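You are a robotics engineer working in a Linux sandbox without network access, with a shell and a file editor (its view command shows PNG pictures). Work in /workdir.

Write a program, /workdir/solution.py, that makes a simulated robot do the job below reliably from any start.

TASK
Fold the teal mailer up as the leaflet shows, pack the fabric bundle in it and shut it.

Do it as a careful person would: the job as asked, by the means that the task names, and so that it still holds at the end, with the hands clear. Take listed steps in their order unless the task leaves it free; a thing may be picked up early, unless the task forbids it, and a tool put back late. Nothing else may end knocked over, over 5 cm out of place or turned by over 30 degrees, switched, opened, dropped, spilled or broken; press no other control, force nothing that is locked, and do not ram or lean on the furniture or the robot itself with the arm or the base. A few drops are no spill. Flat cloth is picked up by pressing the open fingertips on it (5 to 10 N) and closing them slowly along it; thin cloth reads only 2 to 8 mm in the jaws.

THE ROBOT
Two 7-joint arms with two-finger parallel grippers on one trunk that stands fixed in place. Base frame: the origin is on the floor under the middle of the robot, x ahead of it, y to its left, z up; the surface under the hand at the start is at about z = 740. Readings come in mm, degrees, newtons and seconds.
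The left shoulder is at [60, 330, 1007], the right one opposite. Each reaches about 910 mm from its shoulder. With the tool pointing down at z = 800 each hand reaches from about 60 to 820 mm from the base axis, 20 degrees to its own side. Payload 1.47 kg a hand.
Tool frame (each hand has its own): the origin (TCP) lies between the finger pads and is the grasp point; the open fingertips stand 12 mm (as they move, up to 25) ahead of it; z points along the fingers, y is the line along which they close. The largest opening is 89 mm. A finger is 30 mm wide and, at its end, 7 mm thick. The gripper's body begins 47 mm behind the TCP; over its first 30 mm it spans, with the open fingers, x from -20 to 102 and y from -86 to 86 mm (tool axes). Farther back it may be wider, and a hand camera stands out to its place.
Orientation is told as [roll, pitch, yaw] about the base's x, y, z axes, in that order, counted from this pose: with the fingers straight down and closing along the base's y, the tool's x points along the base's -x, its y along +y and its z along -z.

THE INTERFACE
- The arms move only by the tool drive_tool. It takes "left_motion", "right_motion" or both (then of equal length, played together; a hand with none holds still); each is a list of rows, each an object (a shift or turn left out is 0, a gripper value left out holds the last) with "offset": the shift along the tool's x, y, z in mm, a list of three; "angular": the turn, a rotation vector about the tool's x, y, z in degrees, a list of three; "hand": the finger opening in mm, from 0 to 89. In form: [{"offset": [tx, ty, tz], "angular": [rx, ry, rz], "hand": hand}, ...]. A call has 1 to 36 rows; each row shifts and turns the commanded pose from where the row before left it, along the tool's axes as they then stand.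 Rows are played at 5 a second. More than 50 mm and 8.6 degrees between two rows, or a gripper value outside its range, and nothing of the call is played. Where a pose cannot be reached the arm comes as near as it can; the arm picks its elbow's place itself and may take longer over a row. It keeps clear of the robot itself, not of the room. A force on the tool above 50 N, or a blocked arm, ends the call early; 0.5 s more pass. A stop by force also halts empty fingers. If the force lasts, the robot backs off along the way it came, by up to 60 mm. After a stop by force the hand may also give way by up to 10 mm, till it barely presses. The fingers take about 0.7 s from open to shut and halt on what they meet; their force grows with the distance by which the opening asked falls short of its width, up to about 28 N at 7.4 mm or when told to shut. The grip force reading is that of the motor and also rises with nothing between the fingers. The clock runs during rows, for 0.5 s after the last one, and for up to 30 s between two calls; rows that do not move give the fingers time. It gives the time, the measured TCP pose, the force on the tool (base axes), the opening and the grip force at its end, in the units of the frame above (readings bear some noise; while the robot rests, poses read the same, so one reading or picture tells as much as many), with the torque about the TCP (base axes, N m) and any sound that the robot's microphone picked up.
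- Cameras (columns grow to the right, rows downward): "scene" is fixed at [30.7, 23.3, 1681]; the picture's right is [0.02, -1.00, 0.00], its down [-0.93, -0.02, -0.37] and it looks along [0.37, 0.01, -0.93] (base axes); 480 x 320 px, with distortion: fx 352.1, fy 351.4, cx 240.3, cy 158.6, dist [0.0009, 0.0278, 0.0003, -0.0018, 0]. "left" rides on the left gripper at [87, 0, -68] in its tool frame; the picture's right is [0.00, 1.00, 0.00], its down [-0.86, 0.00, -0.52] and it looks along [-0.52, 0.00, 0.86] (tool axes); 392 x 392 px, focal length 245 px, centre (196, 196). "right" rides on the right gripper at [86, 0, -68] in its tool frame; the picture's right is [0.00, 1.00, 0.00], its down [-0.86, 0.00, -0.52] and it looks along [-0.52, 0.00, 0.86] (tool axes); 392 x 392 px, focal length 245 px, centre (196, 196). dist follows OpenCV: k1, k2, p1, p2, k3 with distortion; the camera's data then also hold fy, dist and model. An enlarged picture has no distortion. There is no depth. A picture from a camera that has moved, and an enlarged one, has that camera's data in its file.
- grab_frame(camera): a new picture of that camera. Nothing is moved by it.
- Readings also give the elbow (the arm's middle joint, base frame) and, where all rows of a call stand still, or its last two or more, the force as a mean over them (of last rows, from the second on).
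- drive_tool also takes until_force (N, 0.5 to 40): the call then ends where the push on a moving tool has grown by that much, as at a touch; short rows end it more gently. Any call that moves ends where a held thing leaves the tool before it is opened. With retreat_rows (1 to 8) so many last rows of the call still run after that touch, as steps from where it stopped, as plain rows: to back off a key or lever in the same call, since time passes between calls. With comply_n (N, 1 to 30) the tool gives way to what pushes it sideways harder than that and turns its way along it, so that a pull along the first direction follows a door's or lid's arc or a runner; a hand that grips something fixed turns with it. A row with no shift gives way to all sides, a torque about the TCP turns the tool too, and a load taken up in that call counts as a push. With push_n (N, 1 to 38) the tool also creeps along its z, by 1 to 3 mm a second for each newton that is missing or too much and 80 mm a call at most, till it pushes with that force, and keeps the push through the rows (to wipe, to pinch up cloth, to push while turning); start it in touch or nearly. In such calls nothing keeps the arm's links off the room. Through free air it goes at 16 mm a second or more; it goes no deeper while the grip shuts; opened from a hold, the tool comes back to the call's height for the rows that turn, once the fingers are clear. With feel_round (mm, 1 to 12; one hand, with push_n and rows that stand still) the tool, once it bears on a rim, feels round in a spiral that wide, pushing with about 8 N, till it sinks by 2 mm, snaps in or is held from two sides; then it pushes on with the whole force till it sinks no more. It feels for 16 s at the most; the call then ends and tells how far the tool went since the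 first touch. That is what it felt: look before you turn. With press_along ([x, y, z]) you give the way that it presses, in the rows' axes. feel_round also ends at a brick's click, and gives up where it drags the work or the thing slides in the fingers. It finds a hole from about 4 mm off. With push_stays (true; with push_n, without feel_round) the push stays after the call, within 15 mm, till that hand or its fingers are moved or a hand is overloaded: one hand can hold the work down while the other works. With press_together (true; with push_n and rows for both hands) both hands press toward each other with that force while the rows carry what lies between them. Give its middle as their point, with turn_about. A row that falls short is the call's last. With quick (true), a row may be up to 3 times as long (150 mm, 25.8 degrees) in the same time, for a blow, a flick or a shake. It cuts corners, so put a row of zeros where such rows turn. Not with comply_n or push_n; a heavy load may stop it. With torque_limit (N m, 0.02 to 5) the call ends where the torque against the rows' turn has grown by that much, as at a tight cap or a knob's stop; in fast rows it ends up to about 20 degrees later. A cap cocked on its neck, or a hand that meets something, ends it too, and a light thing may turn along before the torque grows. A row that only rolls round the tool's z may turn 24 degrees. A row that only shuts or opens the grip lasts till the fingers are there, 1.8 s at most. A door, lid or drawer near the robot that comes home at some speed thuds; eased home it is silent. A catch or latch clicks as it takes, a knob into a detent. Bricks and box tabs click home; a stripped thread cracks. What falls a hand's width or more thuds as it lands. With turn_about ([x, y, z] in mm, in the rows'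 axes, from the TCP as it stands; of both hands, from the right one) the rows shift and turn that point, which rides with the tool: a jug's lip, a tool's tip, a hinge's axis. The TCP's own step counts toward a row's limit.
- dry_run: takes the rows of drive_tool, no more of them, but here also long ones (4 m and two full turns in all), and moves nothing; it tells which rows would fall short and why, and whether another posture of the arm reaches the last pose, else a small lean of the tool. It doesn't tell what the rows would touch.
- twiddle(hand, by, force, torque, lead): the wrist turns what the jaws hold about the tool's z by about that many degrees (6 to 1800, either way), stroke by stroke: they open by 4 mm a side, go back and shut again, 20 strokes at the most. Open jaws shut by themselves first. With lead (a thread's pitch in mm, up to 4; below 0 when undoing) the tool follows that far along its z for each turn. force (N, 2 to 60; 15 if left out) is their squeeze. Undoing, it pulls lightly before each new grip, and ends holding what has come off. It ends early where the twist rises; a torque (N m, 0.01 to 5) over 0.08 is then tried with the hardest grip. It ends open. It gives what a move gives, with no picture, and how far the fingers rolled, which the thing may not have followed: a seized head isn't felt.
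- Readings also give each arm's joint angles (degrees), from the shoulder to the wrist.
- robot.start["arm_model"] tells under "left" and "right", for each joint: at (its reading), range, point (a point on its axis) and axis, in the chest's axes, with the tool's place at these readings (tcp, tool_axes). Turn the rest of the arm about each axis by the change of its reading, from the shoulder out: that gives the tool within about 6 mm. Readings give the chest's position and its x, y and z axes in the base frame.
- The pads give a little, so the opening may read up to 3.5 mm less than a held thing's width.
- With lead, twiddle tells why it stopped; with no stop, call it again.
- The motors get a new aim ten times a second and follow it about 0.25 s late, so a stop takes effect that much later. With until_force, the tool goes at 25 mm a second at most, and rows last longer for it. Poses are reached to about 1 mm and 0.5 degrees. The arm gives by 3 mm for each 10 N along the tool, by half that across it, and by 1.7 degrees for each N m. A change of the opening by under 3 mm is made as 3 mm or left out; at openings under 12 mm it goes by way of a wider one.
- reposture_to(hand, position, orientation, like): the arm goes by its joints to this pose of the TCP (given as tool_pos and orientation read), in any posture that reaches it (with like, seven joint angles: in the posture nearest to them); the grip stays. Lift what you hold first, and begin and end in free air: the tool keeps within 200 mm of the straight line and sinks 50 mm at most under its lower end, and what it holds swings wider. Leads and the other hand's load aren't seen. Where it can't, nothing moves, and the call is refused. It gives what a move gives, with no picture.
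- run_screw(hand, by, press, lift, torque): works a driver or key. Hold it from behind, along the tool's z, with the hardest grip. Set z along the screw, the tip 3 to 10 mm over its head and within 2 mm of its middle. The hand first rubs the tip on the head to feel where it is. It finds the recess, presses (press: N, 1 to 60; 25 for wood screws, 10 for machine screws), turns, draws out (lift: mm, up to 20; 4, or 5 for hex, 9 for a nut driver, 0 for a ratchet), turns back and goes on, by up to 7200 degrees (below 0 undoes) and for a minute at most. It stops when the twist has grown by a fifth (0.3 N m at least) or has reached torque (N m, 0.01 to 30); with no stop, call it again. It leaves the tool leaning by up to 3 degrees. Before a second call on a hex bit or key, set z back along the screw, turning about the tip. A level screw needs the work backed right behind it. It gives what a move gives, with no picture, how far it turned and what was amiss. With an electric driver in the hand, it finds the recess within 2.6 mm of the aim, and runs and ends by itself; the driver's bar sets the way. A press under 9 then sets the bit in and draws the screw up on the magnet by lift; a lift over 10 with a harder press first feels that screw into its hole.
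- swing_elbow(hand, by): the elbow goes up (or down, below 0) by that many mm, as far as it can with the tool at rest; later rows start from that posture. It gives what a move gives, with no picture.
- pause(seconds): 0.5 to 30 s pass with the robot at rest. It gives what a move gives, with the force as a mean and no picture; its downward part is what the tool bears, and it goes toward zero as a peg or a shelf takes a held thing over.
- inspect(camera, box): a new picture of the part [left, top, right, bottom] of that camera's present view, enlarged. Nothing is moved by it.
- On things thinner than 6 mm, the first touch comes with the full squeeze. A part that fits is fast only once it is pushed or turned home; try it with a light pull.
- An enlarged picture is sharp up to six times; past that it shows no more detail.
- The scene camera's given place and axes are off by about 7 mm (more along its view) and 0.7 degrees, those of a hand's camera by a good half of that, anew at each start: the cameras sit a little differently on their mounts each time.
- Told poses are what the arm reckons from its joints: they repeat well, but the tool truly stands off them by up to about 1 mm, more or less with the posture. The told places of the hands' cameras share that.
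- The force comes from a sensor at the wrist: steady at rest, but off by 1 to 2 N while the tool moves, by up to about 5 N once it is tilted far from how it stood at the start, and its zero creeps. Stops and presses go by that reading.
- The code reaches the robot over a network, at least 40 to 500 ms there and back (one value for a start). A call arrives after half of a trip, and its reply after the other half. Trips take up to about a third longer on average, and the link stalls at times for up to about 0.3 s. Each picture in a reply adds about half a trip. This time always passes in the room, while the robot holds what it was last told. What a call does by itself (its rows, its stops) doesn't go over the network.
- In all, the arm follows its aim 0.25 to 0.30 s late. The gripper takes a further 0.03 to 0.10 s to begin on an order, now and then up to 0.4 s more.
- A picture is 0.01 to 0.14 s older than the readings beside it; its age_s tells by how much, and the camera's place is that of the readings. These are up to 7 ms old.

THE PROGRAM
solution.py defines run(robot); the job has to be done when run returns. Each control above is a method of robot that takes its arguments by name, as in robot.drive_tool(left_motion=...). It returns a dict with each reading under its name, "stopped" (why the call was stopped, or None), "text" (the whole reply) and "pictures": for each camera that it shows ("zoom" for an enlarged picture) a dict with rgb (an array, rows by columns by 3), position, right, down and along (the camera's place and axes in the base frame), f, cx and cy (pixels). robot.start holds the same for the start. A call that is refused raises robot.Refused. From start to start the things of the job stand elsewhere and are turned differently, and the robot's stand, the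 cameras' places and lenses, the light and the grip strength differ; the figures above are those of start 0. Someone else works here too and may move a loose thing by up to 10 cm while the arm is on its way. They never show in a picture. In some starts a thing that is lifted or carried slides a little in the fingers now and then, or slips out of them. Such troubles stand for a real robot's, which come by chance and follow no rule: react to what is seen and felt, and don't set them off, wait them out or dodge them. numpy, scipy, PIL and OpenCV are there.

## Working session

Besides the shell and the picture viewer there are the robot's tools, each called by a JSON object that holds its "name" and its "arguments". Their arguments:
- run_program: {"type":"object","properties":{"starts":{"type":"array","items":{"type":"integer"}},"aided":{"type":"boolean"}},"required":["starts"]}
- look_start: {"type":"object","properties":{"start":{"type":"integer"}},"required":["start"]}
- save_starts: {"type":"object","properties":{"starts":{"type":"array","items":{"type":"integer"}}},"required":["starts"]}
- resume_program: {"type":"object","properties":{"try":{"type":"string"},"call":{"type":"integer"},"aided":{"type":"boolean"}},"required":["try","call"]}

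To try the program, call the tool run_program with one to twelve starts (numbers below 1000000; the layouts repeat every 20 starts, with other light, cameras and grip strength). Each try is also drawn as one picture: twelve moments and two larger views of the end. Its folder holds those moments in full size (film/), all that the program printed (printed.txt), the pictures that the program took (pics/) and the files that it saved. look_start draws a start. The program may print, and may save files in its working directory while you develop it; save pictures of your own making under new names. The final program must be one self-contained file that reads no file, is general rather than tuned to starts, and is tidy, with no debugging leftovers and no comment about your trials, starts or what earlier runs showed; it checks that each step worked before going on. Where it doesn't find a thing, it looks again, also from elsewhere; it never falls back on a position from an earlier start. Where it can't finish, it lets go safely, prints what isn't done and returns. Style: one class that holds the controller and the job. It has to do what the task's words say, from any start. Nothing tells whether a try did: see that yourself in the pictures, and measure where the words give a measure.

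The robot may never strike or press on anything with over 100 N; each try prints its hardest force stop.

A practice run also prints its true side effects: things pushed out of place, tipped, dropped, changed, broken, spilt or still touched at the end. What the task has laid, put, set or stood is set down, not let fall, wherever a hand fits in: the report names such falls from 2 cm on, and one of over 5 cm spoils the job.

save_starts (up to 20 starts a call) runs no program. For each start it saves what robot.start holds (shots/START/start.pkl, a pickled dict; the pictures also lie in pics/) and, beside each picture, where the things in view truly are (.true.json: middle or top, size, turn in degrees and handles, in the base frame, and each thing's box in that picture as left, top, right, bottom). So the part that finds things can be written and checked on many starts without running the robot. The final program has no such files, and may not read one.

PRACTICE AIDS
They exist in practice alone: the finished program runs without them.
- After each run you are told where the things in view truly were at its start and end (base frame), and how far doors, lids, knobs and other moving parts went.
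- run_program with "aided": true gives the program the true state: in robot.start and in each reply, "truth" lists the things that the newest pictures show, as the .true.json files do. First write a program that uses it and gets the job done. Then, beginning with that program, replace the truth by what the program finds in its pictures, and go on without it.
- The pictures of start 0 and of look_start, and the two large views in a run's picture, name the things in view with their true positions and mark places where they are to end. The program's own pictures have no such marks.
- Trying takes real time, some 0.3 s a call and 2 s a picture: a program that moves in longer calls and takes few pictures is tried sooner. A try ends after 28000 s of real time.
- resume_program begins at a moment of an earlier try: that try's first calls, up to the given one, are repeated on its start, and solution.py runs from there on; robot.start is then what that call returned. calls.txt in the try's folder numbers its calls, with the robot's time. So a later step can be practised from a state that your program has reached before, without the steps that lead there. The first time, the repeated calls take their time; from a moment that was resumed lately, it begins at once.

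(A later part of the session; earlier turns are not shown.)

```bash
cd /workdir; ls; wc -l dev/*.py; cat mk.sh show.sh
```

```text
__pycache__
a.png
all.png
b.png
dev
mk.sh
pics
runs
shots
show.sh
solution.py
start0
    4 dev/c1.py
    9 dev/c2.py
   11 dev/c3.py
   16 dev/c4.py
   29 dev/e1.py
   28 dev/e10.py
   33 dev/e11.py
   21 dev/e12.py
   40 dev/e13.py
   30 dev/e2.py
   27 dev/e3.py
   26 dev/e4.py
   27 dev/e5.py
   24 dev/e6.py
   29 dev/e7.py
   29 dev/e8.py
   42 dev/e9.py
   94 dev/geo.py
   30 dev/kin.py
  310 dev/lib.py
    9 dev/m.py
   42 dev/rect.py
   44 dev/s1.py
   21 dev/s2.py
   47 dev/s3.py
 1022 total
#!/bin/bash
cd /workdir; cat dev/lib.py "$@" > solution.py; python3 -m py_compile solution.py
#!/bin/bash
# montage of the zoom / other pictures of the last run: show.sh cols [pattern] [from] [to]
cd /workdir; d=${RUN:-$(ls -d runs/* | tail -1)}
python3 - "$d" "$@" <<'P'
import sys,glob,cv2,numpy as np,os
d=sys.argv[1];cols=int(sys.argv[2]);pat=sys.argv[3] if len(sys.argv)>3 else '*'
fs=[f for f in sorted(glob.glob(f'{d}/pics/{pat}.png')) if not os.path.basename(f).startswith('000')]
a=int(sys.argv[4]) if len(sys.argv)>4 else 0;b=int(sys.argv[5]) if len(sys.argv)>5 else None
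fs=fs[a:b];ims=[]
for f in fs:
    im=cv2.imread(f);im=(255*(im/255.)**.75).astype(np.uint8);cv2.putText(im,os.path.basename(f)[:-4],(4,14),0,.5,(0,255,255),1);ims.append(im)
H=max(i.shape[0] for i in ims);W=max(i.shape[1] for i in ims)
ims=[cv2.copyMakeBorder(i,0,H-i.shape[0],0,W-i.shape[1],0) for i in ims]
while len(ims)%cols: ims.append(ims[0]*0)
cv2.imwrite('a.png',np.vstack([np.hstack(ims[i:i+cols]) for i in range(0,len(ims),cols)]))
print(d,len(fs))
P
```

```bash
cd /workdir; cat dev/lib.py
```

```text
import numpy as np, cv2, pickle
from scipy.spatial.transform import Rotation as Rot, Slerp
np.set_printoptions(precision=1,suppress=True,linewidth=200)
R0=np.diag([-1.,1.,-1.])
A=lambda *a: np.array(a,float)
def rpy(r,p,y): return Rot.from_euler('xyz',[r,p,y],degrees=True).as_matrix()@R0
def to_rpy(R): return Rot.from_matrix(R@R0).as_euler('xyz',degrees=True)
def rot(ax,deg): 
    ax=np.asarray(ax,float); return Rot.from_rotvec(ax/np.linalg.norm(ax)*np.radians(deg)).as_matrix()
class Dev:
    def __init__(s,robot):
        s.r=robot; s.last=dict(robot.start); s.n=0
        s.cmd={}; s.log=[]
        for h in ('left','right'): s.sync(h)
        s.T={}
        s.note(robot.start)
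    def note(s,r):
        if r.get('pictures') and r.get('truth'): s.T={t['name'].replace('teal mailer ',''):t for t in r['truth']}
        for k,v in r.items(): s.last[k]=v
    def pose(s,h): return np.array(s.last[h+'_tool_pos'],float), rpy(*s.last[h+'_orientation'])
    def sync(s,h): s.cmd[h]=s.pose(h)
    def force(s,h): return np.array(s.last[h+'_force'])
    def plan(s,h,way,step=40,ang=8):
        p,R=s.cmd[h]; out=[]
        for w in way:
            q,Q=w[0],w[1]; g=w[2] if len(w)>2 else None
            n=w[3] if len(w)>3 else None
            q=p if q is None else np.array(q,float); Q=R if Q is None else Q
            rv=Rot.from_matrix(R.T@Q).as_rotvec()
            k=max(1,int(np.ceil(max(np.linalg.norm(q-p)/step,np.degrees(np.linalg.norm(rv))/ang))),n or 1)
            for i in range(1,k+1):
                out.append((p+(q-p)*i/k,R@Rot.from_rotvec(rv*i/k).as_matrix(),g))
            p,R=q,Q
        return out
    def rows(s,h,pl):
        p,R=s.cmd[h]; out=[]
        for q,Q,g in pl:
            d={'offset':(R.T@(q-p)).tolist(),'angular':np.degrees(Rot.from_matrix(R.T@Q).as_rotvec()).tolist()}
            if g is not None: d['hand']=float(g)
            out.append(d); p,R=q,Q
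        return out
    def go(s,left=None,right=None,step=40,ang=8,show=False,**kw):
        pl={h:s.plan(h,w,step,ang) for h,w in (('left',left),('right',right)) if w}
        n=max(len(v) for v in pl.values())
        for h in pl: pl[h]+= [pl[h][-1]]*(n-len(pl[h]))
        for i in range(0,n,36):
            a={h+'_motion':s.rows(h,pl[h][i:i+36]) for h in pl}
            r=s.r.drive_tool(**a,**kw); s.note(r); s.n+=1
            if show: print(r['text'])
            for l in r['text'].split('\n'):
                if ('reach' in l or 'sound' in l or 'click' in l or 'short' in l or 'hear' in l or 'micro' in l) : print('!!',l[:170])
            for h in pl: s.cmd[h]=pl[h][i:i+36][-1][:2]
            s.log.append(f"{s.n} t{r['t']} "+' '.join(f"{h[0]}{'*' if h in pl else ' '} {A(*r[h+'_tool_pos'])-s.cmd[h][0]} F{s.force(h)} g{r[h+'_opening']}" for h in s.cmd)+' '+r['text'].replace('\n',' | ')[:0]); open('log.txt','w').write('\n'.join(s.log))
            if r['stopped'] or kw.get('push_n') or kw.get('comply_n'):
                if r['stopped']: print('STOP',r['stopped'])
                for h in pl: s.sync(h)
                if r['stopped']: break
        return r
    def look(s,cam='scene'):
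        r=s.r.grab_frame(camera=cam); s.note(r); return r['pictures'][cam]
    def zoom(s,cam,box):
        r=s.r.inspect(camera=cam,box=[int(b) for b in box]); s.note(r); return r['pictures']['zoom']
    def zoom_at(s,P,half,cam='scene'):
        c=s.r.start['pictures'][cam] if 'pictures' in s.r.start and cam in s.r.start['pictures'] else s.cam0
        d=np.array(P,float)-c['position']; z=d@c['along']
        u=c['cx']+c['f']*(d@c['right'])/z; v=c['cy']+c['f']*(d@c['down'])/z
        w=half*c['f']/z
        return s.zoom(cam,[max(0,u-1.5*w),max(0,v-w),min(480,u+1.5*w),min(320,v+w)])
    def angles(s):
        ab=lambda n:''.join(w[0] for w in n.split()).upper()
        return ' '.join(f"{ab(n)}={t['now']:.0f}" for n,t in sorted(s.T.items()) if 'now' in t and abs(t['now'])>0.4)
    def st(s,tag=''):
        m=s.T.get('teal mailer',{})
        print(tag,'t',s.last['t'],*[f"{h[0].upper()} {A(*s.last[h+'_tool_pos'])} F{s.force(h)} g{s.last[h+'_opening']}" for h in ('left','right')],'|',m.get('centre'),m.get('yaw'),m.get('tilt'),s.angles())
def tipz(g):
    c=(g/2-9)/55.0
    return 55*np.sqrt(1-c*c)-29.9
def at(P,R,g,y=0.0,x=0.0,back=0.0):
    "TCP such that the tool point (x, y, tip-back) is at P"
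    return np.array(P,float)-R@A(x,y,tipz(g)-back)
class Frame:
    def __init__(s,x,y,yaw,z=740.):
        s.o=A(x,y,z); s.yaw=yaw; s.M=rot([0,0,1],yaw)
    def p(s,u,v,z): return s.o+s.M@A(u,v,z)
    def R(s,r,p,y): return s.M@rpy(r,p,y)
    def inv(s,P): return s.M.T@(np.array(P,float)-s.o)
PIV={'back wall':(54,0),'front wall':(-54,0),'left back ear':(78.2,99.8),'right back ear':(78.2,-99.8),'left front ear':(-78.2,99.8),'right front ear':(-78.2,-99.8),
 'left inner wall':(0,157),'right inner wall':(0,-157),'left lid wing':(151.7,92),'right lid wing':(151.7,-92),'left outer wall':(0,103.2),'right outer wall':(0,-103.2),
 'left wall top':(0,150.2),'right wall top':(0,-150.2),'lid':(101,0),'tuck flap':(205.7,0)}
def true_frame(T):
    a=np.array([PIV[n] for n in T if n in PIV]+[(0,0)]);b=np.array([T[n]['pivot'][:2] for n in T if n in PIV]+[T['teal mailer']['centre'][:2]])
    a0,b0=a-a.mean(0),b-b.mean(0)
    y=np.arctan2((a0[:,0]*b0[:,1]-a0[:,1]*b0[:,0]).sum(),(a0*b0).sum())
    c=b.mean(0)-np.array([[np.cos(y),-np.sin(y)],[np.sin(y),np.cos(y)]])@a.mean(0)
    return Frame(c[0],c[1],np.degrees(y))
def hand(F,yaw,lean=0,az=0):
    "tool down, turned by yaw, its top leaning by lean toward azimuth az (mailer frame)"
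    return F.M@rot([-np.sin(np.radians(az)),np.cos(np.radians(az)),0],lean)@rpy(0,0,yaw)
SG={'left':1,'right':-1}
def turn_way(d,h,P,yaw0,yaw1,g=None):
    n=max(1,int(abs(yaw1-yaw0)//80)+1); p0=d.cmd[h][0]
    return [(p0+(np.array(P)-p0)*i/n,rpy(0,0,yaw0+(yaw1-yaw0)*i/n),g) for i in range(1,n+1)]
def cur_yaw(d,h):
    y=to_rpy(d.cmd[h][1])[2]
    return (y+35)%360-35 if h=='left' else -((-y+35)%360-35)
def push(d,h,n,along=(0,0,-1),rows=6,**kw):
    R=d.cmd[h][1]
    return d.go(**{h:[(None,None,None,rows)]},push_n=n,press_along=(R.T@A(*along)).tolist(),**kw)
def home(d):
    for h in SG:
        r=d.r.reposture_to(hand=h,position=[400,SG[h]*230,980],orientation=[0,0,0],like=[18,-10,0,130,0,60,-162]); d.note(r); d.sync(h)
def wait(n=2): return (None,None,None,n)
def hold(d,h,P,R,g,force=18,x=0):
    "press the fingertips on P till the force is there"
    d.go(**{h:[(at(P+[0,0,30],R,g,x=x),R,g),(at(P+[0,0,3],R,g,x=x),None,None,3),(at(P-[0,0,3],R,g,x=x),None,None,3),wait()]})
    for i in range(4):
        f=d.force(h)
        if f[2]>force-2.5: break
        d.go(**{h:[(d.cmd[h][0]+A(0,0,-min(4,(force-f[2])/3.)),None,None,2),wait()]})
def cage(d,F,G):
    k=1 if F.yaw>G.yaw else -1; g=60; Z=-1.2
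    def pose(F,h,out,z):
        s=SG[h]; R=hand(F,180,5.5,90*s); return at(F.p(s*k*(70+out),s*(153+out),z),R,g,y=-s*g/2),R
    d.go(**{h:turn_way(d,h,pose(F,h,12,100)[0],cur_yaw(d,h),F.yaw+180*SG[h],g)+[pose(F,h,12,12)] for h in SG})
    d.go(**{h:[pose(F,h,12,Z)+(None,3),pose(F,h,0,Z)+(None,4)] for h in SG}); print('in',*[(A(*d.last[h+'_tool_pos'])-d.cmd[h][0],d.force(h)) for h in SG])
    n=int(max(np.linalg.norm(F.o-G.o)/10,abs(F.yaw-G.yaw)/3))+2
    Fs=[Frame(*(F.o+(G.o-F.o)*i/n)[:2],F.yaw+(G.yaw-F.yaw)*i/n) for i in range(1,n+1)]
    d.go(**{h:[pose(f,h,0,Z) for f in Fs]+[wait()] for h in SG}); print('cage',*[(A(*d.last[h+'_tool_pos'])-d.cmd[h][0],d.force(h)) for h in SG])
    d.go(**{h:[pose(G,h,8,1)+(None,2),pose(G,h,8,150)] for h in SG})
    d.look(); T=true_frame(d.T); print('caged',T.o-G.o,round(T.yaw-G.yaw,2)); return T
def bear(d,**want):
    "lower the hands till each presses with its force"
    for i in range(6):
        w={h:[(d.cmd[h][0]-A(0,0,np.clip((n-d.force(h)[2])/3.5,1,4)),None,None,1),wait(2)] for h,n in want.items() if d.force(h)[2]<n*.85}
        if not w: break
        d.go(**w)
def cage(d,F,G):
    k=1 if F.yaw>G.yaw else -1; g=60; Z={h:-1. for h in SG}
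    def pose(F,h,out,z):
        s=SG[h]; R=hand(F,180,5.5,90*s); return at(F.p(s*k*(70+out),s*(153+out),z),R,g,y=-s*g/2),R
    d.go(**{h:turn_way(d,h,pose(F,h,12,100)[0],cur_yaw(d,h),F.yaw+180*SG[h],g)+[pose(F,h,12,12),pose(F,h,12,-1)+(None,3),wait()] for h in SG})
    bear(d,left=5,right=5)
    for h in SG: Z[h]=d.cmd[h][0][2]-pose(F,h,12,0)[0][2]
    n=int(max(np.linalg.norm(F.o-G.o)/10,abs(F.yaw-G.yaw)/3))+2
    Fs=[Frame(*(F.o+(G.o-F.o)*i/n)[:2],F.yaw+(G.yaw-F.yaw)*i/n) for i in range(1,n+1)]
    d.go(**{h:[pose(F,h,0,Z[h])+(None,4)]+[pose(f,h,0,Z[h]) for f in Fs]+[wait()] for h in SG}); print('cage',Z,*[(A(*d.last[h+'_tool_pos'])-d.cmd[h][0],d.force(h)) for h in SG])
    d.go(**{h:[pose(G,h,8,1)+(None,2),pose(G,h,8,150)] for h in SG})
    d.look(); T=true_frame(d.T); print('caged',T.o-G.o,round(T.yaw-G.yaw,2)); return T
def rep(d,F,tag,pic=None,half=170):
    if pic is not None: d.zoom_at(F.p(*pic),half)
    m=d.T.get('teal mailer')
    print(tag,*[f"{h[0]}{F.inv(d.last[h+'_tool_pos'])}F{d.force(h)}" for h in SG],*((F.inv(m['centre'])[:2] if m else '',m and m['yaw'],d.angles()) if pic is not None else ()))
class Flap:
    "finger side against a flap: hinge point (u,v), outward azimuth az, length L"
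    def __init__(s,d,F,h,H,az,L,yaw,g):
        s.__dict__.update(locals()); s.n=A(np.cos(np.radians(az)),np.sin(np.radians(az)),0)
        s.x=15 if abs((yaw-az+180)%360-180)<90 else -15
    def pose(s,r,z,lean=0):
        R=hand(s.F,s.yaw,lean,s.az); return at(s.F.p(*(A(*s.H,0)+s.n*r)[:2],z),R,s.g,x=s.x),R,s.g
    def arc(s,a,r,drop=0,lean=0):
        c,n=np.cos(np.radians(a)),np.sin(np.radians(a))
        return s.pose(r*c+1.5*n,1.5+r*n-1.5*c-drop,lean)
    def go(s,way,**kw): return s.d.go(**{s.h:way},**kw)
    def seat(s):
        s.go([s.pose(s.L+8,20),s.pose(s.L+8,5)+(3,),s.pose(s.L+8,-.5)+(3,),wait()]); bear(s.d,**{s.h:3})
        s.z0=s.d.cmd[s.h][0][2]-s.pose(0,0)[0][2]

def base(d,F=None):
    d.look(); T=d.T
    a,b=A(*T['left outer wall']['pivot']),A(*T['right outer wall']['pivot']); e=a-b
    c=A(*T['teal mailer']['centre']); y=np.degrees(np.arctan2(-e[0],e[1]))
    return Frame(*((a+b)/2+c)[:2]/2,y)
class Flap:
    "finger side against a flap: hinge point (u,v), outward azimuth az, length L"
    def __init__(s,d,F,h,H,az,L,yaw,g):
        s.__dict__.update(locals()); s.n=A(np.cos(np.radians(az)),np.sin(np.radians(az)),0); s.e=np.cross([0,0,1],s.n)
        s.k=1 if abs((yaw-az+180)%360-180)<90 else -1
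    def pose(s,r,z,lean=0,roll=0,skew=0):
        R=s.F.M@rot([0,0,1],skew)@rot(s.e,lean)@rot(s.n,roll)@rpy(0,0,s.yaw)
        return at(s.F.p(*(A(*s.H,0)+s.n*r-s.e*(s.g/2+5))[:2],z),R,s.g,x=15*s.k,y=-s.k*(s.g/2+5)),R,s.g
    def arc(s,a,r,drop=0,lean=0,roll=0,skew=0):
        c,n=np.cos(np.radians(a)),np.sin(np.radians(a))
        return s.pose(r*c+1.5*n+drop*np.tan(np.radians(-lean)),1.5+r*n-1.5*c-drop,lean,roll,skew)
    def go(s,way,**kw): return s.d.go(**{s.h:way},**kw)
    def seat(s,skew=0):
        r=s.L+7+s.g*np.radians(skew)
        s.go([s.pose(r,20,skew=skew),wait()]); s.d.sync(s.h)
        s.go([s.pose(r,5,skew=skew)+(3,),s.pose(r,-1,skew=skew)+(3,),wait()]); bear(s.d,**{s.h:3})
        s.z0=s.d.cmd[s.h][0][2]-s.pose(0,0)[0][2]
class Holder:
    def __init__(s,d,F,h,u,v,yaw,lean,az,g,force):
        s.__dict__.update(locals()); s.R=hand(F,yaw,lean,az); s.x=(15 if abs((yaw-az)%360-180)<90 else -15) if lean else 0
        d.go(**{h:[s.pose(25)+(4,),s.pose(3)+(3,),s.pose(-3)+(3,),wait()]}); bear(d,**{h:force})
    def pose(s,z): return at(s.F.p(s.u,s.v,z),s.R,s.g,x=s.x),s.R,s.g
    def free(s,z=25):
        s.d.go(**{s.h:[(s.pose(3)[0],None,min(89,s.g+8),3),(s.pose(z)[0],None)]})
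import os
def variant(): return int(os.getcwd().split('start')[-1])//20
def unit(az,el=0):
    a,e=np.radians(az),np.radians(el); return A(np.cos(a)*np.cos(e),np.sin(a)*np.cos(e),np.sin(e))
def fingers(g,which=(-1,1),top=45):
    "points on the fingers, tool frame"
    return np.array([(x,k*(g/2+t*(6+.42*s)),tipz(g)-s) for k in which for x in np.linspace(-15,15,16) for t in (0,1) for s in np.arange(0,top,1.5)])
class Hinge:
    "flap of length L on a hinge through P (box frame): out = its way when flat, inn = the way it folds"
    def __init__(s,F,P,out,inn,L): s.F=F; s.P=F.p(*P); s.out=F.M@A(*out); s.inn=F.M@A(*inn); s.L=L
    def axes(s,a):
        c,n=np.cos(np.radians(a)),np.sin(np.radians(a)); return c*s.out+n*s.inn, n*s.out-c*s.inn
    def lay(s,a,r,R,g,ref=(0,0),gap=0,which=(-1,1)):
        "pose with the fingers against the outer face, tip point ref at radius r"
        e,n=s.axes(a); q=(fingers(g,which)-A(*ref,tipz(g)))@R.T
        m=q@e+r<=s.L
        return at(s.P+e*r+n*(1.5+gap-(q[m]@n).min()),R,g,x=ref[0],y=ref[1]),R,g
    def pt(s,a,r,off=1.5):
        e,n=s.axes(a); return s.P+e*r+n*off
def push_to(d,h,way,n,k,tol=.15,tries=5):
    "step along way till the hand pushes with n"
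    way=np.array(way,float)
    for i in range(tries):
        f=-d.force(h)@way
        if abs(f-n)<max(1,tol*n): break
        d.go(**{h:[(d.cmd[h][0]+way*np.clip((n-f)/k,-4,4),None,None,2),wait(1)]})
class Hold:
    def __init__(s,d,F,h,u,v,yaw,lean,az,g):
        s.__dict__.update(locals()); s.R=hand(F,yaw,lean,az); s.x=(15 if abs((yaw-az)%360-180)<90 else -15) if lean else 0; s.z=s.R[:,2]
    def pose(s,z,deep=0): return at(s.F.p(s.u,s.v,z),s.R,s.g,x=s.x)+s.z*deep,s.R,s.g
    def way(s,n,z0=25): return [s.pose(z0),s.pose(4)+(4,),s.pose(3,n/2.6)+(3,)]
    def firm(s,n):
        for i in range(4):
            f=s.d.force(s.h)[2]
            if f>.87*n: break
            s.d.go(**{s.h:[(s.d.cmd[s.h][0]+s.z*min(4,(n-f)/2.4),None,None,2),wait(1)]})
    def down(s,n,z0=25): s.d.go(**{s.h:s.way(n,z0)+[wait(1)]}); s.firm(n); return s
    def off(s,z=25): return [(s.pose(3)[0],None,min(89,s.g+8),3),(s.pose(z)[0],None,None,2)]
    def free(s,z=25): s.d.go(**{s.h:s.off(z)})
import re
def _go(s,left=None,right=None,step=40,ang=8,**kw):
    pl={h:s.plan(h,w,step,ang) for h,w in (('left',left),('right',right)) if w}
    n=max(len(v) for v in pl.values())
    for h in pl: pl[h]+= [pl[h][-1]]*(n-len(pl[h]))
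    tries=0
    while len(next(iter(pl.values()))):
        r=s.r.drive_tool(**{h+'_motion':s.rows(h,pl[h][:36]) for h in pl},**kw); s.note(r); s.n+=1; old=dict(s.cmd)
        for l in r['text'].split('\n'):
            if ('reach' in l or 'sound' in l or 'click' in l or 'short' in l or 'hear' in l or 'micro' in l) : print('!!',l[:170])
        for h in pl: s.cmd[h]=pl[h][:36][-1][:2]
        s.log.append(f"{s.n} t{r['t']} "+' '.join(f"{h[0]}{'*' if h in pl else ' '} {A(*r[h+'_tool_pos'])-s.cmd[h][0]} F{s.force(h)} g{r[h+'_opening']}" for h in s.cmd)); open('log.txt','w').write('\n'.join(s.log))
        if r['stopped']:
            print('STOP',r['stopped'][:90])
            for h in SG: s.sync(h)
            if 'held thing' not in r['stopped'] or tries>3: break
            tries+=1; k=max(0,int(re.search(r'row (\d+)',r['stopped']).group(1))-1); rest={}
            for h in SG:
                w=pl[h][k:] if h in pl else [old[h]+(None,)]*len(next(iter(pl.values()))[k:])
                rest[h]=s.plan(h,[w[0]+(3,)],1e9,1e9)+w[1:]
            pl=rest
        else: pl={h:v[36:] for h,v in pl.items()}
    if kw.get('push_n') or kw.get('comply_n'):
        for h in pl: s.sync(h)
    return r
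Dev.go=_go
def firm(d,h,n,tries=4):
    "press straight down with n, with no force to the side"
    z=d.cmd[h][1][:,2]
    for i in range(tries):
        f=d.force(h); side=A(f[0],f[1],0)
        if abs(f[2]-n)<.12*n and np.linalg.norm(side)<.12*n: break
        d.go(**{h:[(d.cmd[h][0]+z*np.clip((n-f[2])/2.4,-5,5)+side/2.2,None,None,2),wait(1)]})
Hold.firm=lambda s,n: firm(s.d,s.h,n)
def lay(s,a,r,R,g,ref=(0,0),gap=0,which=(-1,1),top=45):
    e,n=s.axes(a); q=(fingers(g,which,top)-A(*ref,tipz(g)))@R.T
    m=q@e+r<=s.L
    return at(s.P+e*r+n*(1.5+gap-(q[m]@n).min()),R,g,x=ref[0],y=ref[1]),R,g
Hinge.lay=lay
def resume(robot):
    d=Dev(robot); d.cam0=None; d.cam0=d.look(); return d
def _zoom_at(s,P,half,cam='scene'):
    c=getattr(s,'cam0',None) or s.r.start['pictures'][cam]
    d=np.array(P,float)-c['position']; z=d@c['along']
    u=c['cx']+c['f']*(d@c['right'])/z; v=c['cy']+c['f']*(d@c['down'])/z
    w=half*c['f']/z
    return s.zoom(cam,[max(0,u-1.5*w),max(0,v-w),min(480,u+1.5*w),min(320,v+w)])
Dev.zoom_at=_zoom_at
def base(d,F=None):
    d.look(); T={n:t for n,t in d.T.items() if n in ('front wall','back wall','left outer wall','right outer wall','teal mailer')}
    if 'teal mailer' not in T: print('no base'); return F
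    if 'left outer wall' in T or 'right outer wall' in T: return true_frame(T)
    c=T['teal mailer']; return Frame(*c['centre'][:2],c['yaw']+90)
OTHER={'left':'right','right':'left'}
def fly(d,F,top=240,**to):
    "to: hand=(pose, yaw): up, over (turning at the hand's own side) and down to the pose"
    ways={}
    for h,(w,yaw) in to.items():
        p=d.cmd[h][0]; y0=cur_yaw(d,h); y1=F.yaw+yaw; z=max(p[2],F.o[2]+top); way=[(A(p[0],p[1],z),rpy(0,0,y0))]
        if abs(y1-y0)>40:
            q=F.p(10,200*SG[h],0); q[2]=z; n=int(abs(y1-y0)//80)+1; way+=[(q,None)]+[(q,rpy(0,0,y0+(y1-y0)*i/n)) for i in range(1,n+1)]
        ways[h]=way+[(A(w[0][0],w[0][1],z),w[1],w[2]),w]
    d.go(step=48,ang=8.4,**ways)
def fly(d,F,top=240,**to):
    "to: hand=(pose, yaw): up, over (turning at the hand's own side) and down to the pose"
    turn=[h for h in to if abs(F.yaw+to[h][1]-cur_yaw(d,h))>60]; z=F.o[2]+top
    if turn:
        d.go(step=48,**{h:[(A(*d.cmd[h][0][:2],max(d.cmd[h][0][2],z)),None),(F.p(10,210*SG[h],290),rpy(0,0,cur_yaw(d,h)))] for h in turn})
        for h in turn:
            y=F.yaw+to[h][1]; r=d.r.reposture_to(hand=h,position=F.p(10,210*SG[h],290).tolist(),orientation=[0,0,(y+180)%360-180],like=[18,-10,0,130,0,60,-162+abs(y)]); d.note(r); d.sync(h)
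            print('reposture',h,r['t'],r.get(h+'_joint angles'))
    ways={}
    for h,(w,yaw) in to.items():
        p=d.cmd[h][0]; ways[h]=[(A(p[0],p[1],max(p[2],z)),None),(A(w[0][0],w[0][1],z),w[1],w[2]),w]
    d.go(step=48,ang=8.4,**ways)
```

```bash
cd /workdir; cat dev/s1.py dev/s2.py dev/s3.py dev/m.py
```

```text
def overbend(d,h,W,x,g,goal):
    for i in range(8):
        p,R=d.pose(h); q=p+R@A(x,0,tipz(g))-W.P; q=A(q@W.out,q@W.inn); r=np.linalg.norm(q)
        a=np.degrees(np.arctan2(q[1],q[0])+1.5/r); f=np.linalg.norm(d.force(h)); print('  est',round(a,1),round(r,1),d.force(h))
        if a>goal-1 or f>32: break
        e,n=W.axes(a); d.go(**{h:[(d.cmd[h][0]-n*min(4,1+np.radians(goal-a)*r*1.2),None,None,2),wait(1)]})
def front(d,F,ph='left',hh='right'):
    g=89; U=F.M[:,0]; see=(0,0,30); k=SG[ph]; go=lambda p=None,h=None: d.go(**{ph:p,hh:h})
    H=Hold(d,F,hh,78,0,180,25,0,89); R=hand(F,0,2,0); P=lambda u,z,R=R: (at(F.p(u,0,z),R,g,x=-15),R,g)
    go(turn_way(d,ph,F.p(-130,100*k,130),cur_yaw(d,ph),F.yaw,g)+[P(-108,25)],turn_way(d,hh,F.p(110,-80*k,130),cur_yaw(d,hh),F.yaw-180*k,89)+[H.pose(40)])
    d.sync('left'); d.sync('right'); H.down(20)
    go([P(-108,4)+(3,),P(-108,-2)+(2,),wait(1)]); push_to(d,ph,(0,0,-1),3,2.5)
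    z=d.cmd[ph][0][2]-P(0,0)[0][2]; n=9
    go([P(-101,z+.3)+(2,),P(-101+n/2,z+.8)+(3,),wait(1)]); push_to(d,ph,U,n,1.8); rep(d,F,'edge')
    r=54-F.inv(d.cmd[ph][0]+R@A(-15,0,tipz(g)))[0]; print('r',r,'z',z)
    B=Hinge(F,(54,0,1.5),(-1,0,0),(0,0,1),155); arc=lambda a,r: (at(B.pt(a,r,1.5-z),R,g,x=-15),R,g)
    go([arc(a,r) for a in list(np.arange(1.5,16,1.5))+list(np.arange(17,36,2))]+[wait(1)]); rep(d,F,'35')
    go([arc(a,r) for a in np.arange(32,19,-3)]+[arc(17,r+3),arc(14,r+6),arc(13,r+9),arc(13,162),wait(1)])
    R=hand(F,0,26,180); W=Hinge(F,(-54,0,1.5),(-1,0,0),(0,0,1),47)
    go([P(-112,25,R),P(-104,15.5,R),P(-90,15.5,R)+(3,),wait(1)])
    H2=Hold(d,F,hh,0,0,180,25,0,89)
    go(None,H.off(25)+[H2.pose(25)])
    go([wait(3),P(-84,18,R)+(3,),P(-80,21,R)+(3,),wait(1)],[H2.pose(15),H2.pose(3)+(4,),H2.pose(3,7)+(3,),wait(1)]); H2.firm(18)
    L=lambda a: W.lay(a,34,hand(F,0,np.interp(a,(90,150),(26,5)),180),g,ref=(-15,0))
    go([L(a) for a in list(range(54,97,6))+list(range(85,34,-10))])
    go(None,H2.off(10)); F=base(d); W=Hinge(F,(-54,0,1.5),(-1,0,0),(0,0,1),47)
    H3=Hold(d,F,hh,35,0,180,25,0,89);  H3.down(18,10)
    L=lambda a: W.lay(a,np.interp(a,(90,140),(34,40)),hand(F,0,np.interp(a,(90,150),(26,5)),180),g,ref=(-15,0))
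    go([L(a) for a in range(42,151,6)]+[L(157)+(2,),wait(1)]); overbend(d,ph,W,-15,g,160)
    rep(d,F,f'over',see)
    go([L(160)+(3,)]+[L(b) for b in range(150,74,-10)]+[P(-80,70,R)])
    H3.free(90)
def back(d,F,ph='left',hh='right'):
    g=89; see=(60,0,70); k=SG[ph]; v=-10*k; C=Hinge(F,(54,v,1.5),(1,0,0),(0,0,1),194); go=lambda p=None,h=None: d.go(**{ph:p,hh:h})
    H=Hold(d,F,hh,0,-182*k,180-90*k,25,-90*k,89); R=hand(F,0,8,0); P=lambda u,z: (at(F.p(u,v,z),R,g,x=15),R,g)
    go([(F.p(-90,60*k,130),hand(F,0)),(F.p(100,100*k,130),None)],turn_way(d,hh,F.p(0,-200*k,130),F.yaw-180*k,F.yaw-270*k,89)+[H.pose(40)]); d.sync(hh); H.down(18)
    L=lambda a,r,lean: C.lay(a,r,hand(F,0,lean,0),g,ref=(15,0))
    go([P(256,90),P(254,8)+(4,),P(241,8)+(3,),wait(1)])
    go([(at(C.pt(a,190)+R[:,2]*24,R,g,x=15),R,g) for a in range(12,73,4)]+[wait(1)])
    M=lambda a: L(a,np.interp(a,(128,138),(168,40)),np.interp(a,(105,128,140,155),(8,18,18,10)))
    go([M(a) for a in list(range(80,126,5))+list(range(128,139))+[144,150]]+[M(157)+(2,),wait(1)]); overbend(d,ph,C,15,g,160)
    rep(d,F,f'over',see,230)
    go([M(160)+(3,)]+[M(b) for b in [150,140,136,134,132,130,128]+list(range(120,69,-8))]+[P(130,230)])
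    H.free(100); d.look(); print(d.angles())
def ear_way(F,h,k,w=87):
    "k=1 back ear, -1 front ear"
    s=SG[h]; up=A(k*np.cos(np.radians(w)),0,np.sin(np.radians(w))); inn=A(-k*up[2],0,k*up[0])
    E=Hinge(F,A(54*k,99.8*s,1.5)+up*16,(0,s,0),inn,52); out=[]
    for a in range(-54,163,8):
        lean=np.interp(a,(100,160),(28,32)) if k>0 else np.interp(a,(20,100),(0,10)); az=np.interp(a,(-54,-20,15,100),(50,75,90,165)) if k>0 else 110
        R=hand(F,270*s,lean,az*s); p=E.lay(a,38+9*np.cos(np.radians(a)),R,0,top=24)[0]
        p[2]+=F.o[2]+(20 if k>0 else 17)-(p+R[:,2]*tipz(0))[2]
        out.append((p,R,0))
    return out
def ears(d,F,h):
    s=SG[h]; o=OTHER[h]; go=lambda p=None,q=None: d.go(**{h:p,o:q}); see=(0,60*s,40)
    H=Hold(d,F,o,-16,-40*s,-10*s,8,-90*s,0); H.x=0
    up=lambda w,z,v=0,u=0: (w[0]+F.M@A(u,v*s,z),w[1],0)
    W=ear_way(F,h,1)
    fly(d,F,**{h:(up(W[0],30,25,15),270*s),o:(H.pose(30),-10*s)})
    d.sync(h); d.sync(o); H.down(27); rep(d,F,'held')
    go([up(W[0],0,0,8)]+W+[wait(1)]); rep(d,F,'back ear',see)
    V=ear_way(F,h,-1)
    go(W[-2:-10:-2]+[up(W[-10],45,15,-10),up(V[0],55),up(V[0],0)+(3,)]+V+[wait(1)]); rep(d,F,'front ear',see)
    go(V[-2:-10:-2]+[up(V[-10],60,10),up(V[-10],100,60)]); H.free(100); rep(d,F,'done',see)
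def chain(F,h,t1,t2,u=0):
    s=SG[h]; D=lambda a: A(0,s*np.cos(np.radians(a)),np.sin(np.radians(a)))
    return Hinge(F,A(u,103.2*s,1.5)+47*D(t1)+6.8*D(t1+t2),(0,s,0),(0,0,1),50)
def roll_way(F,h,u=-10):
    s=SG[h]; out=[]
    for phi in range(70,271,10):
        t1=np.interp(phi,(70,150),(42,90)); W=chain(F,h,t1,min(phi-t1-10,98),u)
        lean=np.interp(phi,(180,260),(20,0)); R=hand(F,s*lean*np.interp(phi,(90,150),(1.2,.8)),lean,90*s)
        for g in range(54,5,-1):
            p=W.lay(phi,np.interp(phi,(90,180,230),(26,40,37)),R,g,ref=(0,-s*g/2),which=(-s,))[0]
            q=(p+fingers(g,(s,))@R.T-F.o)@F.M*[1,s,1]
            if t1<90 or q[:,1].min()<105.5: break
        out.append((p,R,g))
    return out
def side_start(d,F,h):
    s=SG[h]; o=OTHER[h]; go=lambda p=None,q=None: d.go(**{h:p,o:q}); V=F.M[:,1]*s
    H=Hold(d,F,o,-16,-40*s,-10*s,8,-90*s,0); H.x=0; R=hand(F,270*s,-2,90*s); P=lambda v,z,R=R: (at(F.p(0,v*s,z),R,0,x=-15),R,0)
    fly(d,F,top=130,**{h:(P(212,25),270*s),o:(H.pose(30),-10*s)})
    d.sync(h); d.sync(o); H.down(27)
    go([P(212,4)+(3,),P(212,-2)+(2,),wait(1)]); push_to(d,h,(0,0,-1),3,2.5)
    z=d.cmd[h][0][2]-P(0,0)[0][2]; n=8
    go([P(204,z)+(2,),P(204-n/1.4,z)+(3,),wait(1)]); push_to(d,h,-V,n,1.4); rep(d,F,'edge')
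    return z
def three(d,h): return [d.T.get(h+n,{}).get('now') for n in (' outer wall',' wall top',' inner wall')]
def side(d,F,h,z):
    s=SG[h]; o=OTHER[h]; go=lambda p=None,q=None: d.go(**{h:p,o:q}); see=(0,100*s,30)
    lean=lambda a: hand(F,270*s,a,90*s); P=lambda v,z,R: (at(F.p(0,v*s,z),R,0,x=-15),R,0)
    r=s*F.inv(d.cmd[h][0]+d.cmd[h][1]@A(-15,0,tipz(0)))[1]-152; print('r',r,'z',z)
    B=Hinge(F,(0,152*s,1.5),(0,s,0),(0,0,1),50)
    arc=lambda a,r: (at(B.pt(a,r,1.5-z),lean(np.interp(a,(10,50),(-2,10))),0,x=-15),lean(np.interp(a,(10,50),(-2,10))),0)
    for a0,a1,n in ((3,15,8.3),(18,27,8.3),(30,36,8.3),(39,54,7.5)):
        go([arc(a,r) for a in range(a0,a1+1,3)]+[wait(1)]); d.look(); f=np.linalg.norm(d.force(h)); print(a1,round(r,1),d.force(h),three(d,h))
        r+=np.clip((f-n)/1.5,-1.5,1.5)
    go([P(192,40,lean(14)),P(210,28,lean(20)),P(210,12,lean(24)),P(170,12,lean(24))+(5,),wait(1)]); rep(d,F,'root',see,110)
    C=Hinge(F,(0,103.2*s,1.5),(0,s,0),(0,0,1),50)
    root=lambda a: (at(C.pt(a,np.interp(a,(12,24,60),(58,55,37)),1.5),lean(np.interp(a,(50,100),(24,8))),0,x=-15),lean(np.interp(a,(50,100),(24,8))),0)
    go([root(a) for a in range(12,55,6)]+[wait(1)]); rep(d,F,'55',see,110)
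    go([root(a) for a in range(62,93,6)]+[wait(1)]); rep(d,F,'90',see,110)
    go([root(a) for a in range(80,39,-10)]+[P(175,45,lean(15))+(3,)]); rep(d,F,'free',see,110)
def roll(d,F,h):
    s=SG[h]; o=OTHER[h]; go=lambda p=None,q=None: d.go(**{h:p,o:q}); see=(0,100*s,30); V=F.M[:,1]*s
    W=roll_way(F,h)
    fly(d,F,top=150,**{h:((W[0][0]+V*15,)+W[0][1:],24*s)}); d.sync(h)
    for a,b in ((0,6),(6,10),(10,13),(13,16),(16,19),(19,21)): go(W[a:b]+[wait(1)]); rep(d,F,f'roll {b} g{d.last[h+"_opening"]}',see,110)
    d.look(h)
    go([(None,None,0,4)]); rep(d,F,f'shut g{d.last[h+"_opening"]}',see,110); d.look(h)
    go([(None,None,30,3),(d.cmd[h][0]+A(0,0,80),None)]); rep(d,F,'done',see,110); d.look(h)
def run(robot):
    d=resume(robot); F=base(d); h='left'; s=1; see=(0,100,30); R=hand(F,0); P=lambda z: (at(F.p(-12,99*s,z),R,0),R,0)
    d.go(left=[P(85)+(3,),P(52)+(5,),wait(1)])
    for z in (48,45,42,39,36):
        r=d.go(left=[P(z)+(2,),wait(1)]); rep(d,F,f'z{z}',see,110)
    print(r.keys(),r['text'])
    d.go(left=[P(55)+(3,),P(120)]); rep(d,F,'free',see,110)
    o='right'; H=Hold(d,F,o,-16,-40*s,-10*s,8,-90*s,0); H.x=0; H.free(100)
    h='right'; F=base(d); z=side_start(d,F,h); side(d,F,h,z); roll(d,F,h)
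```

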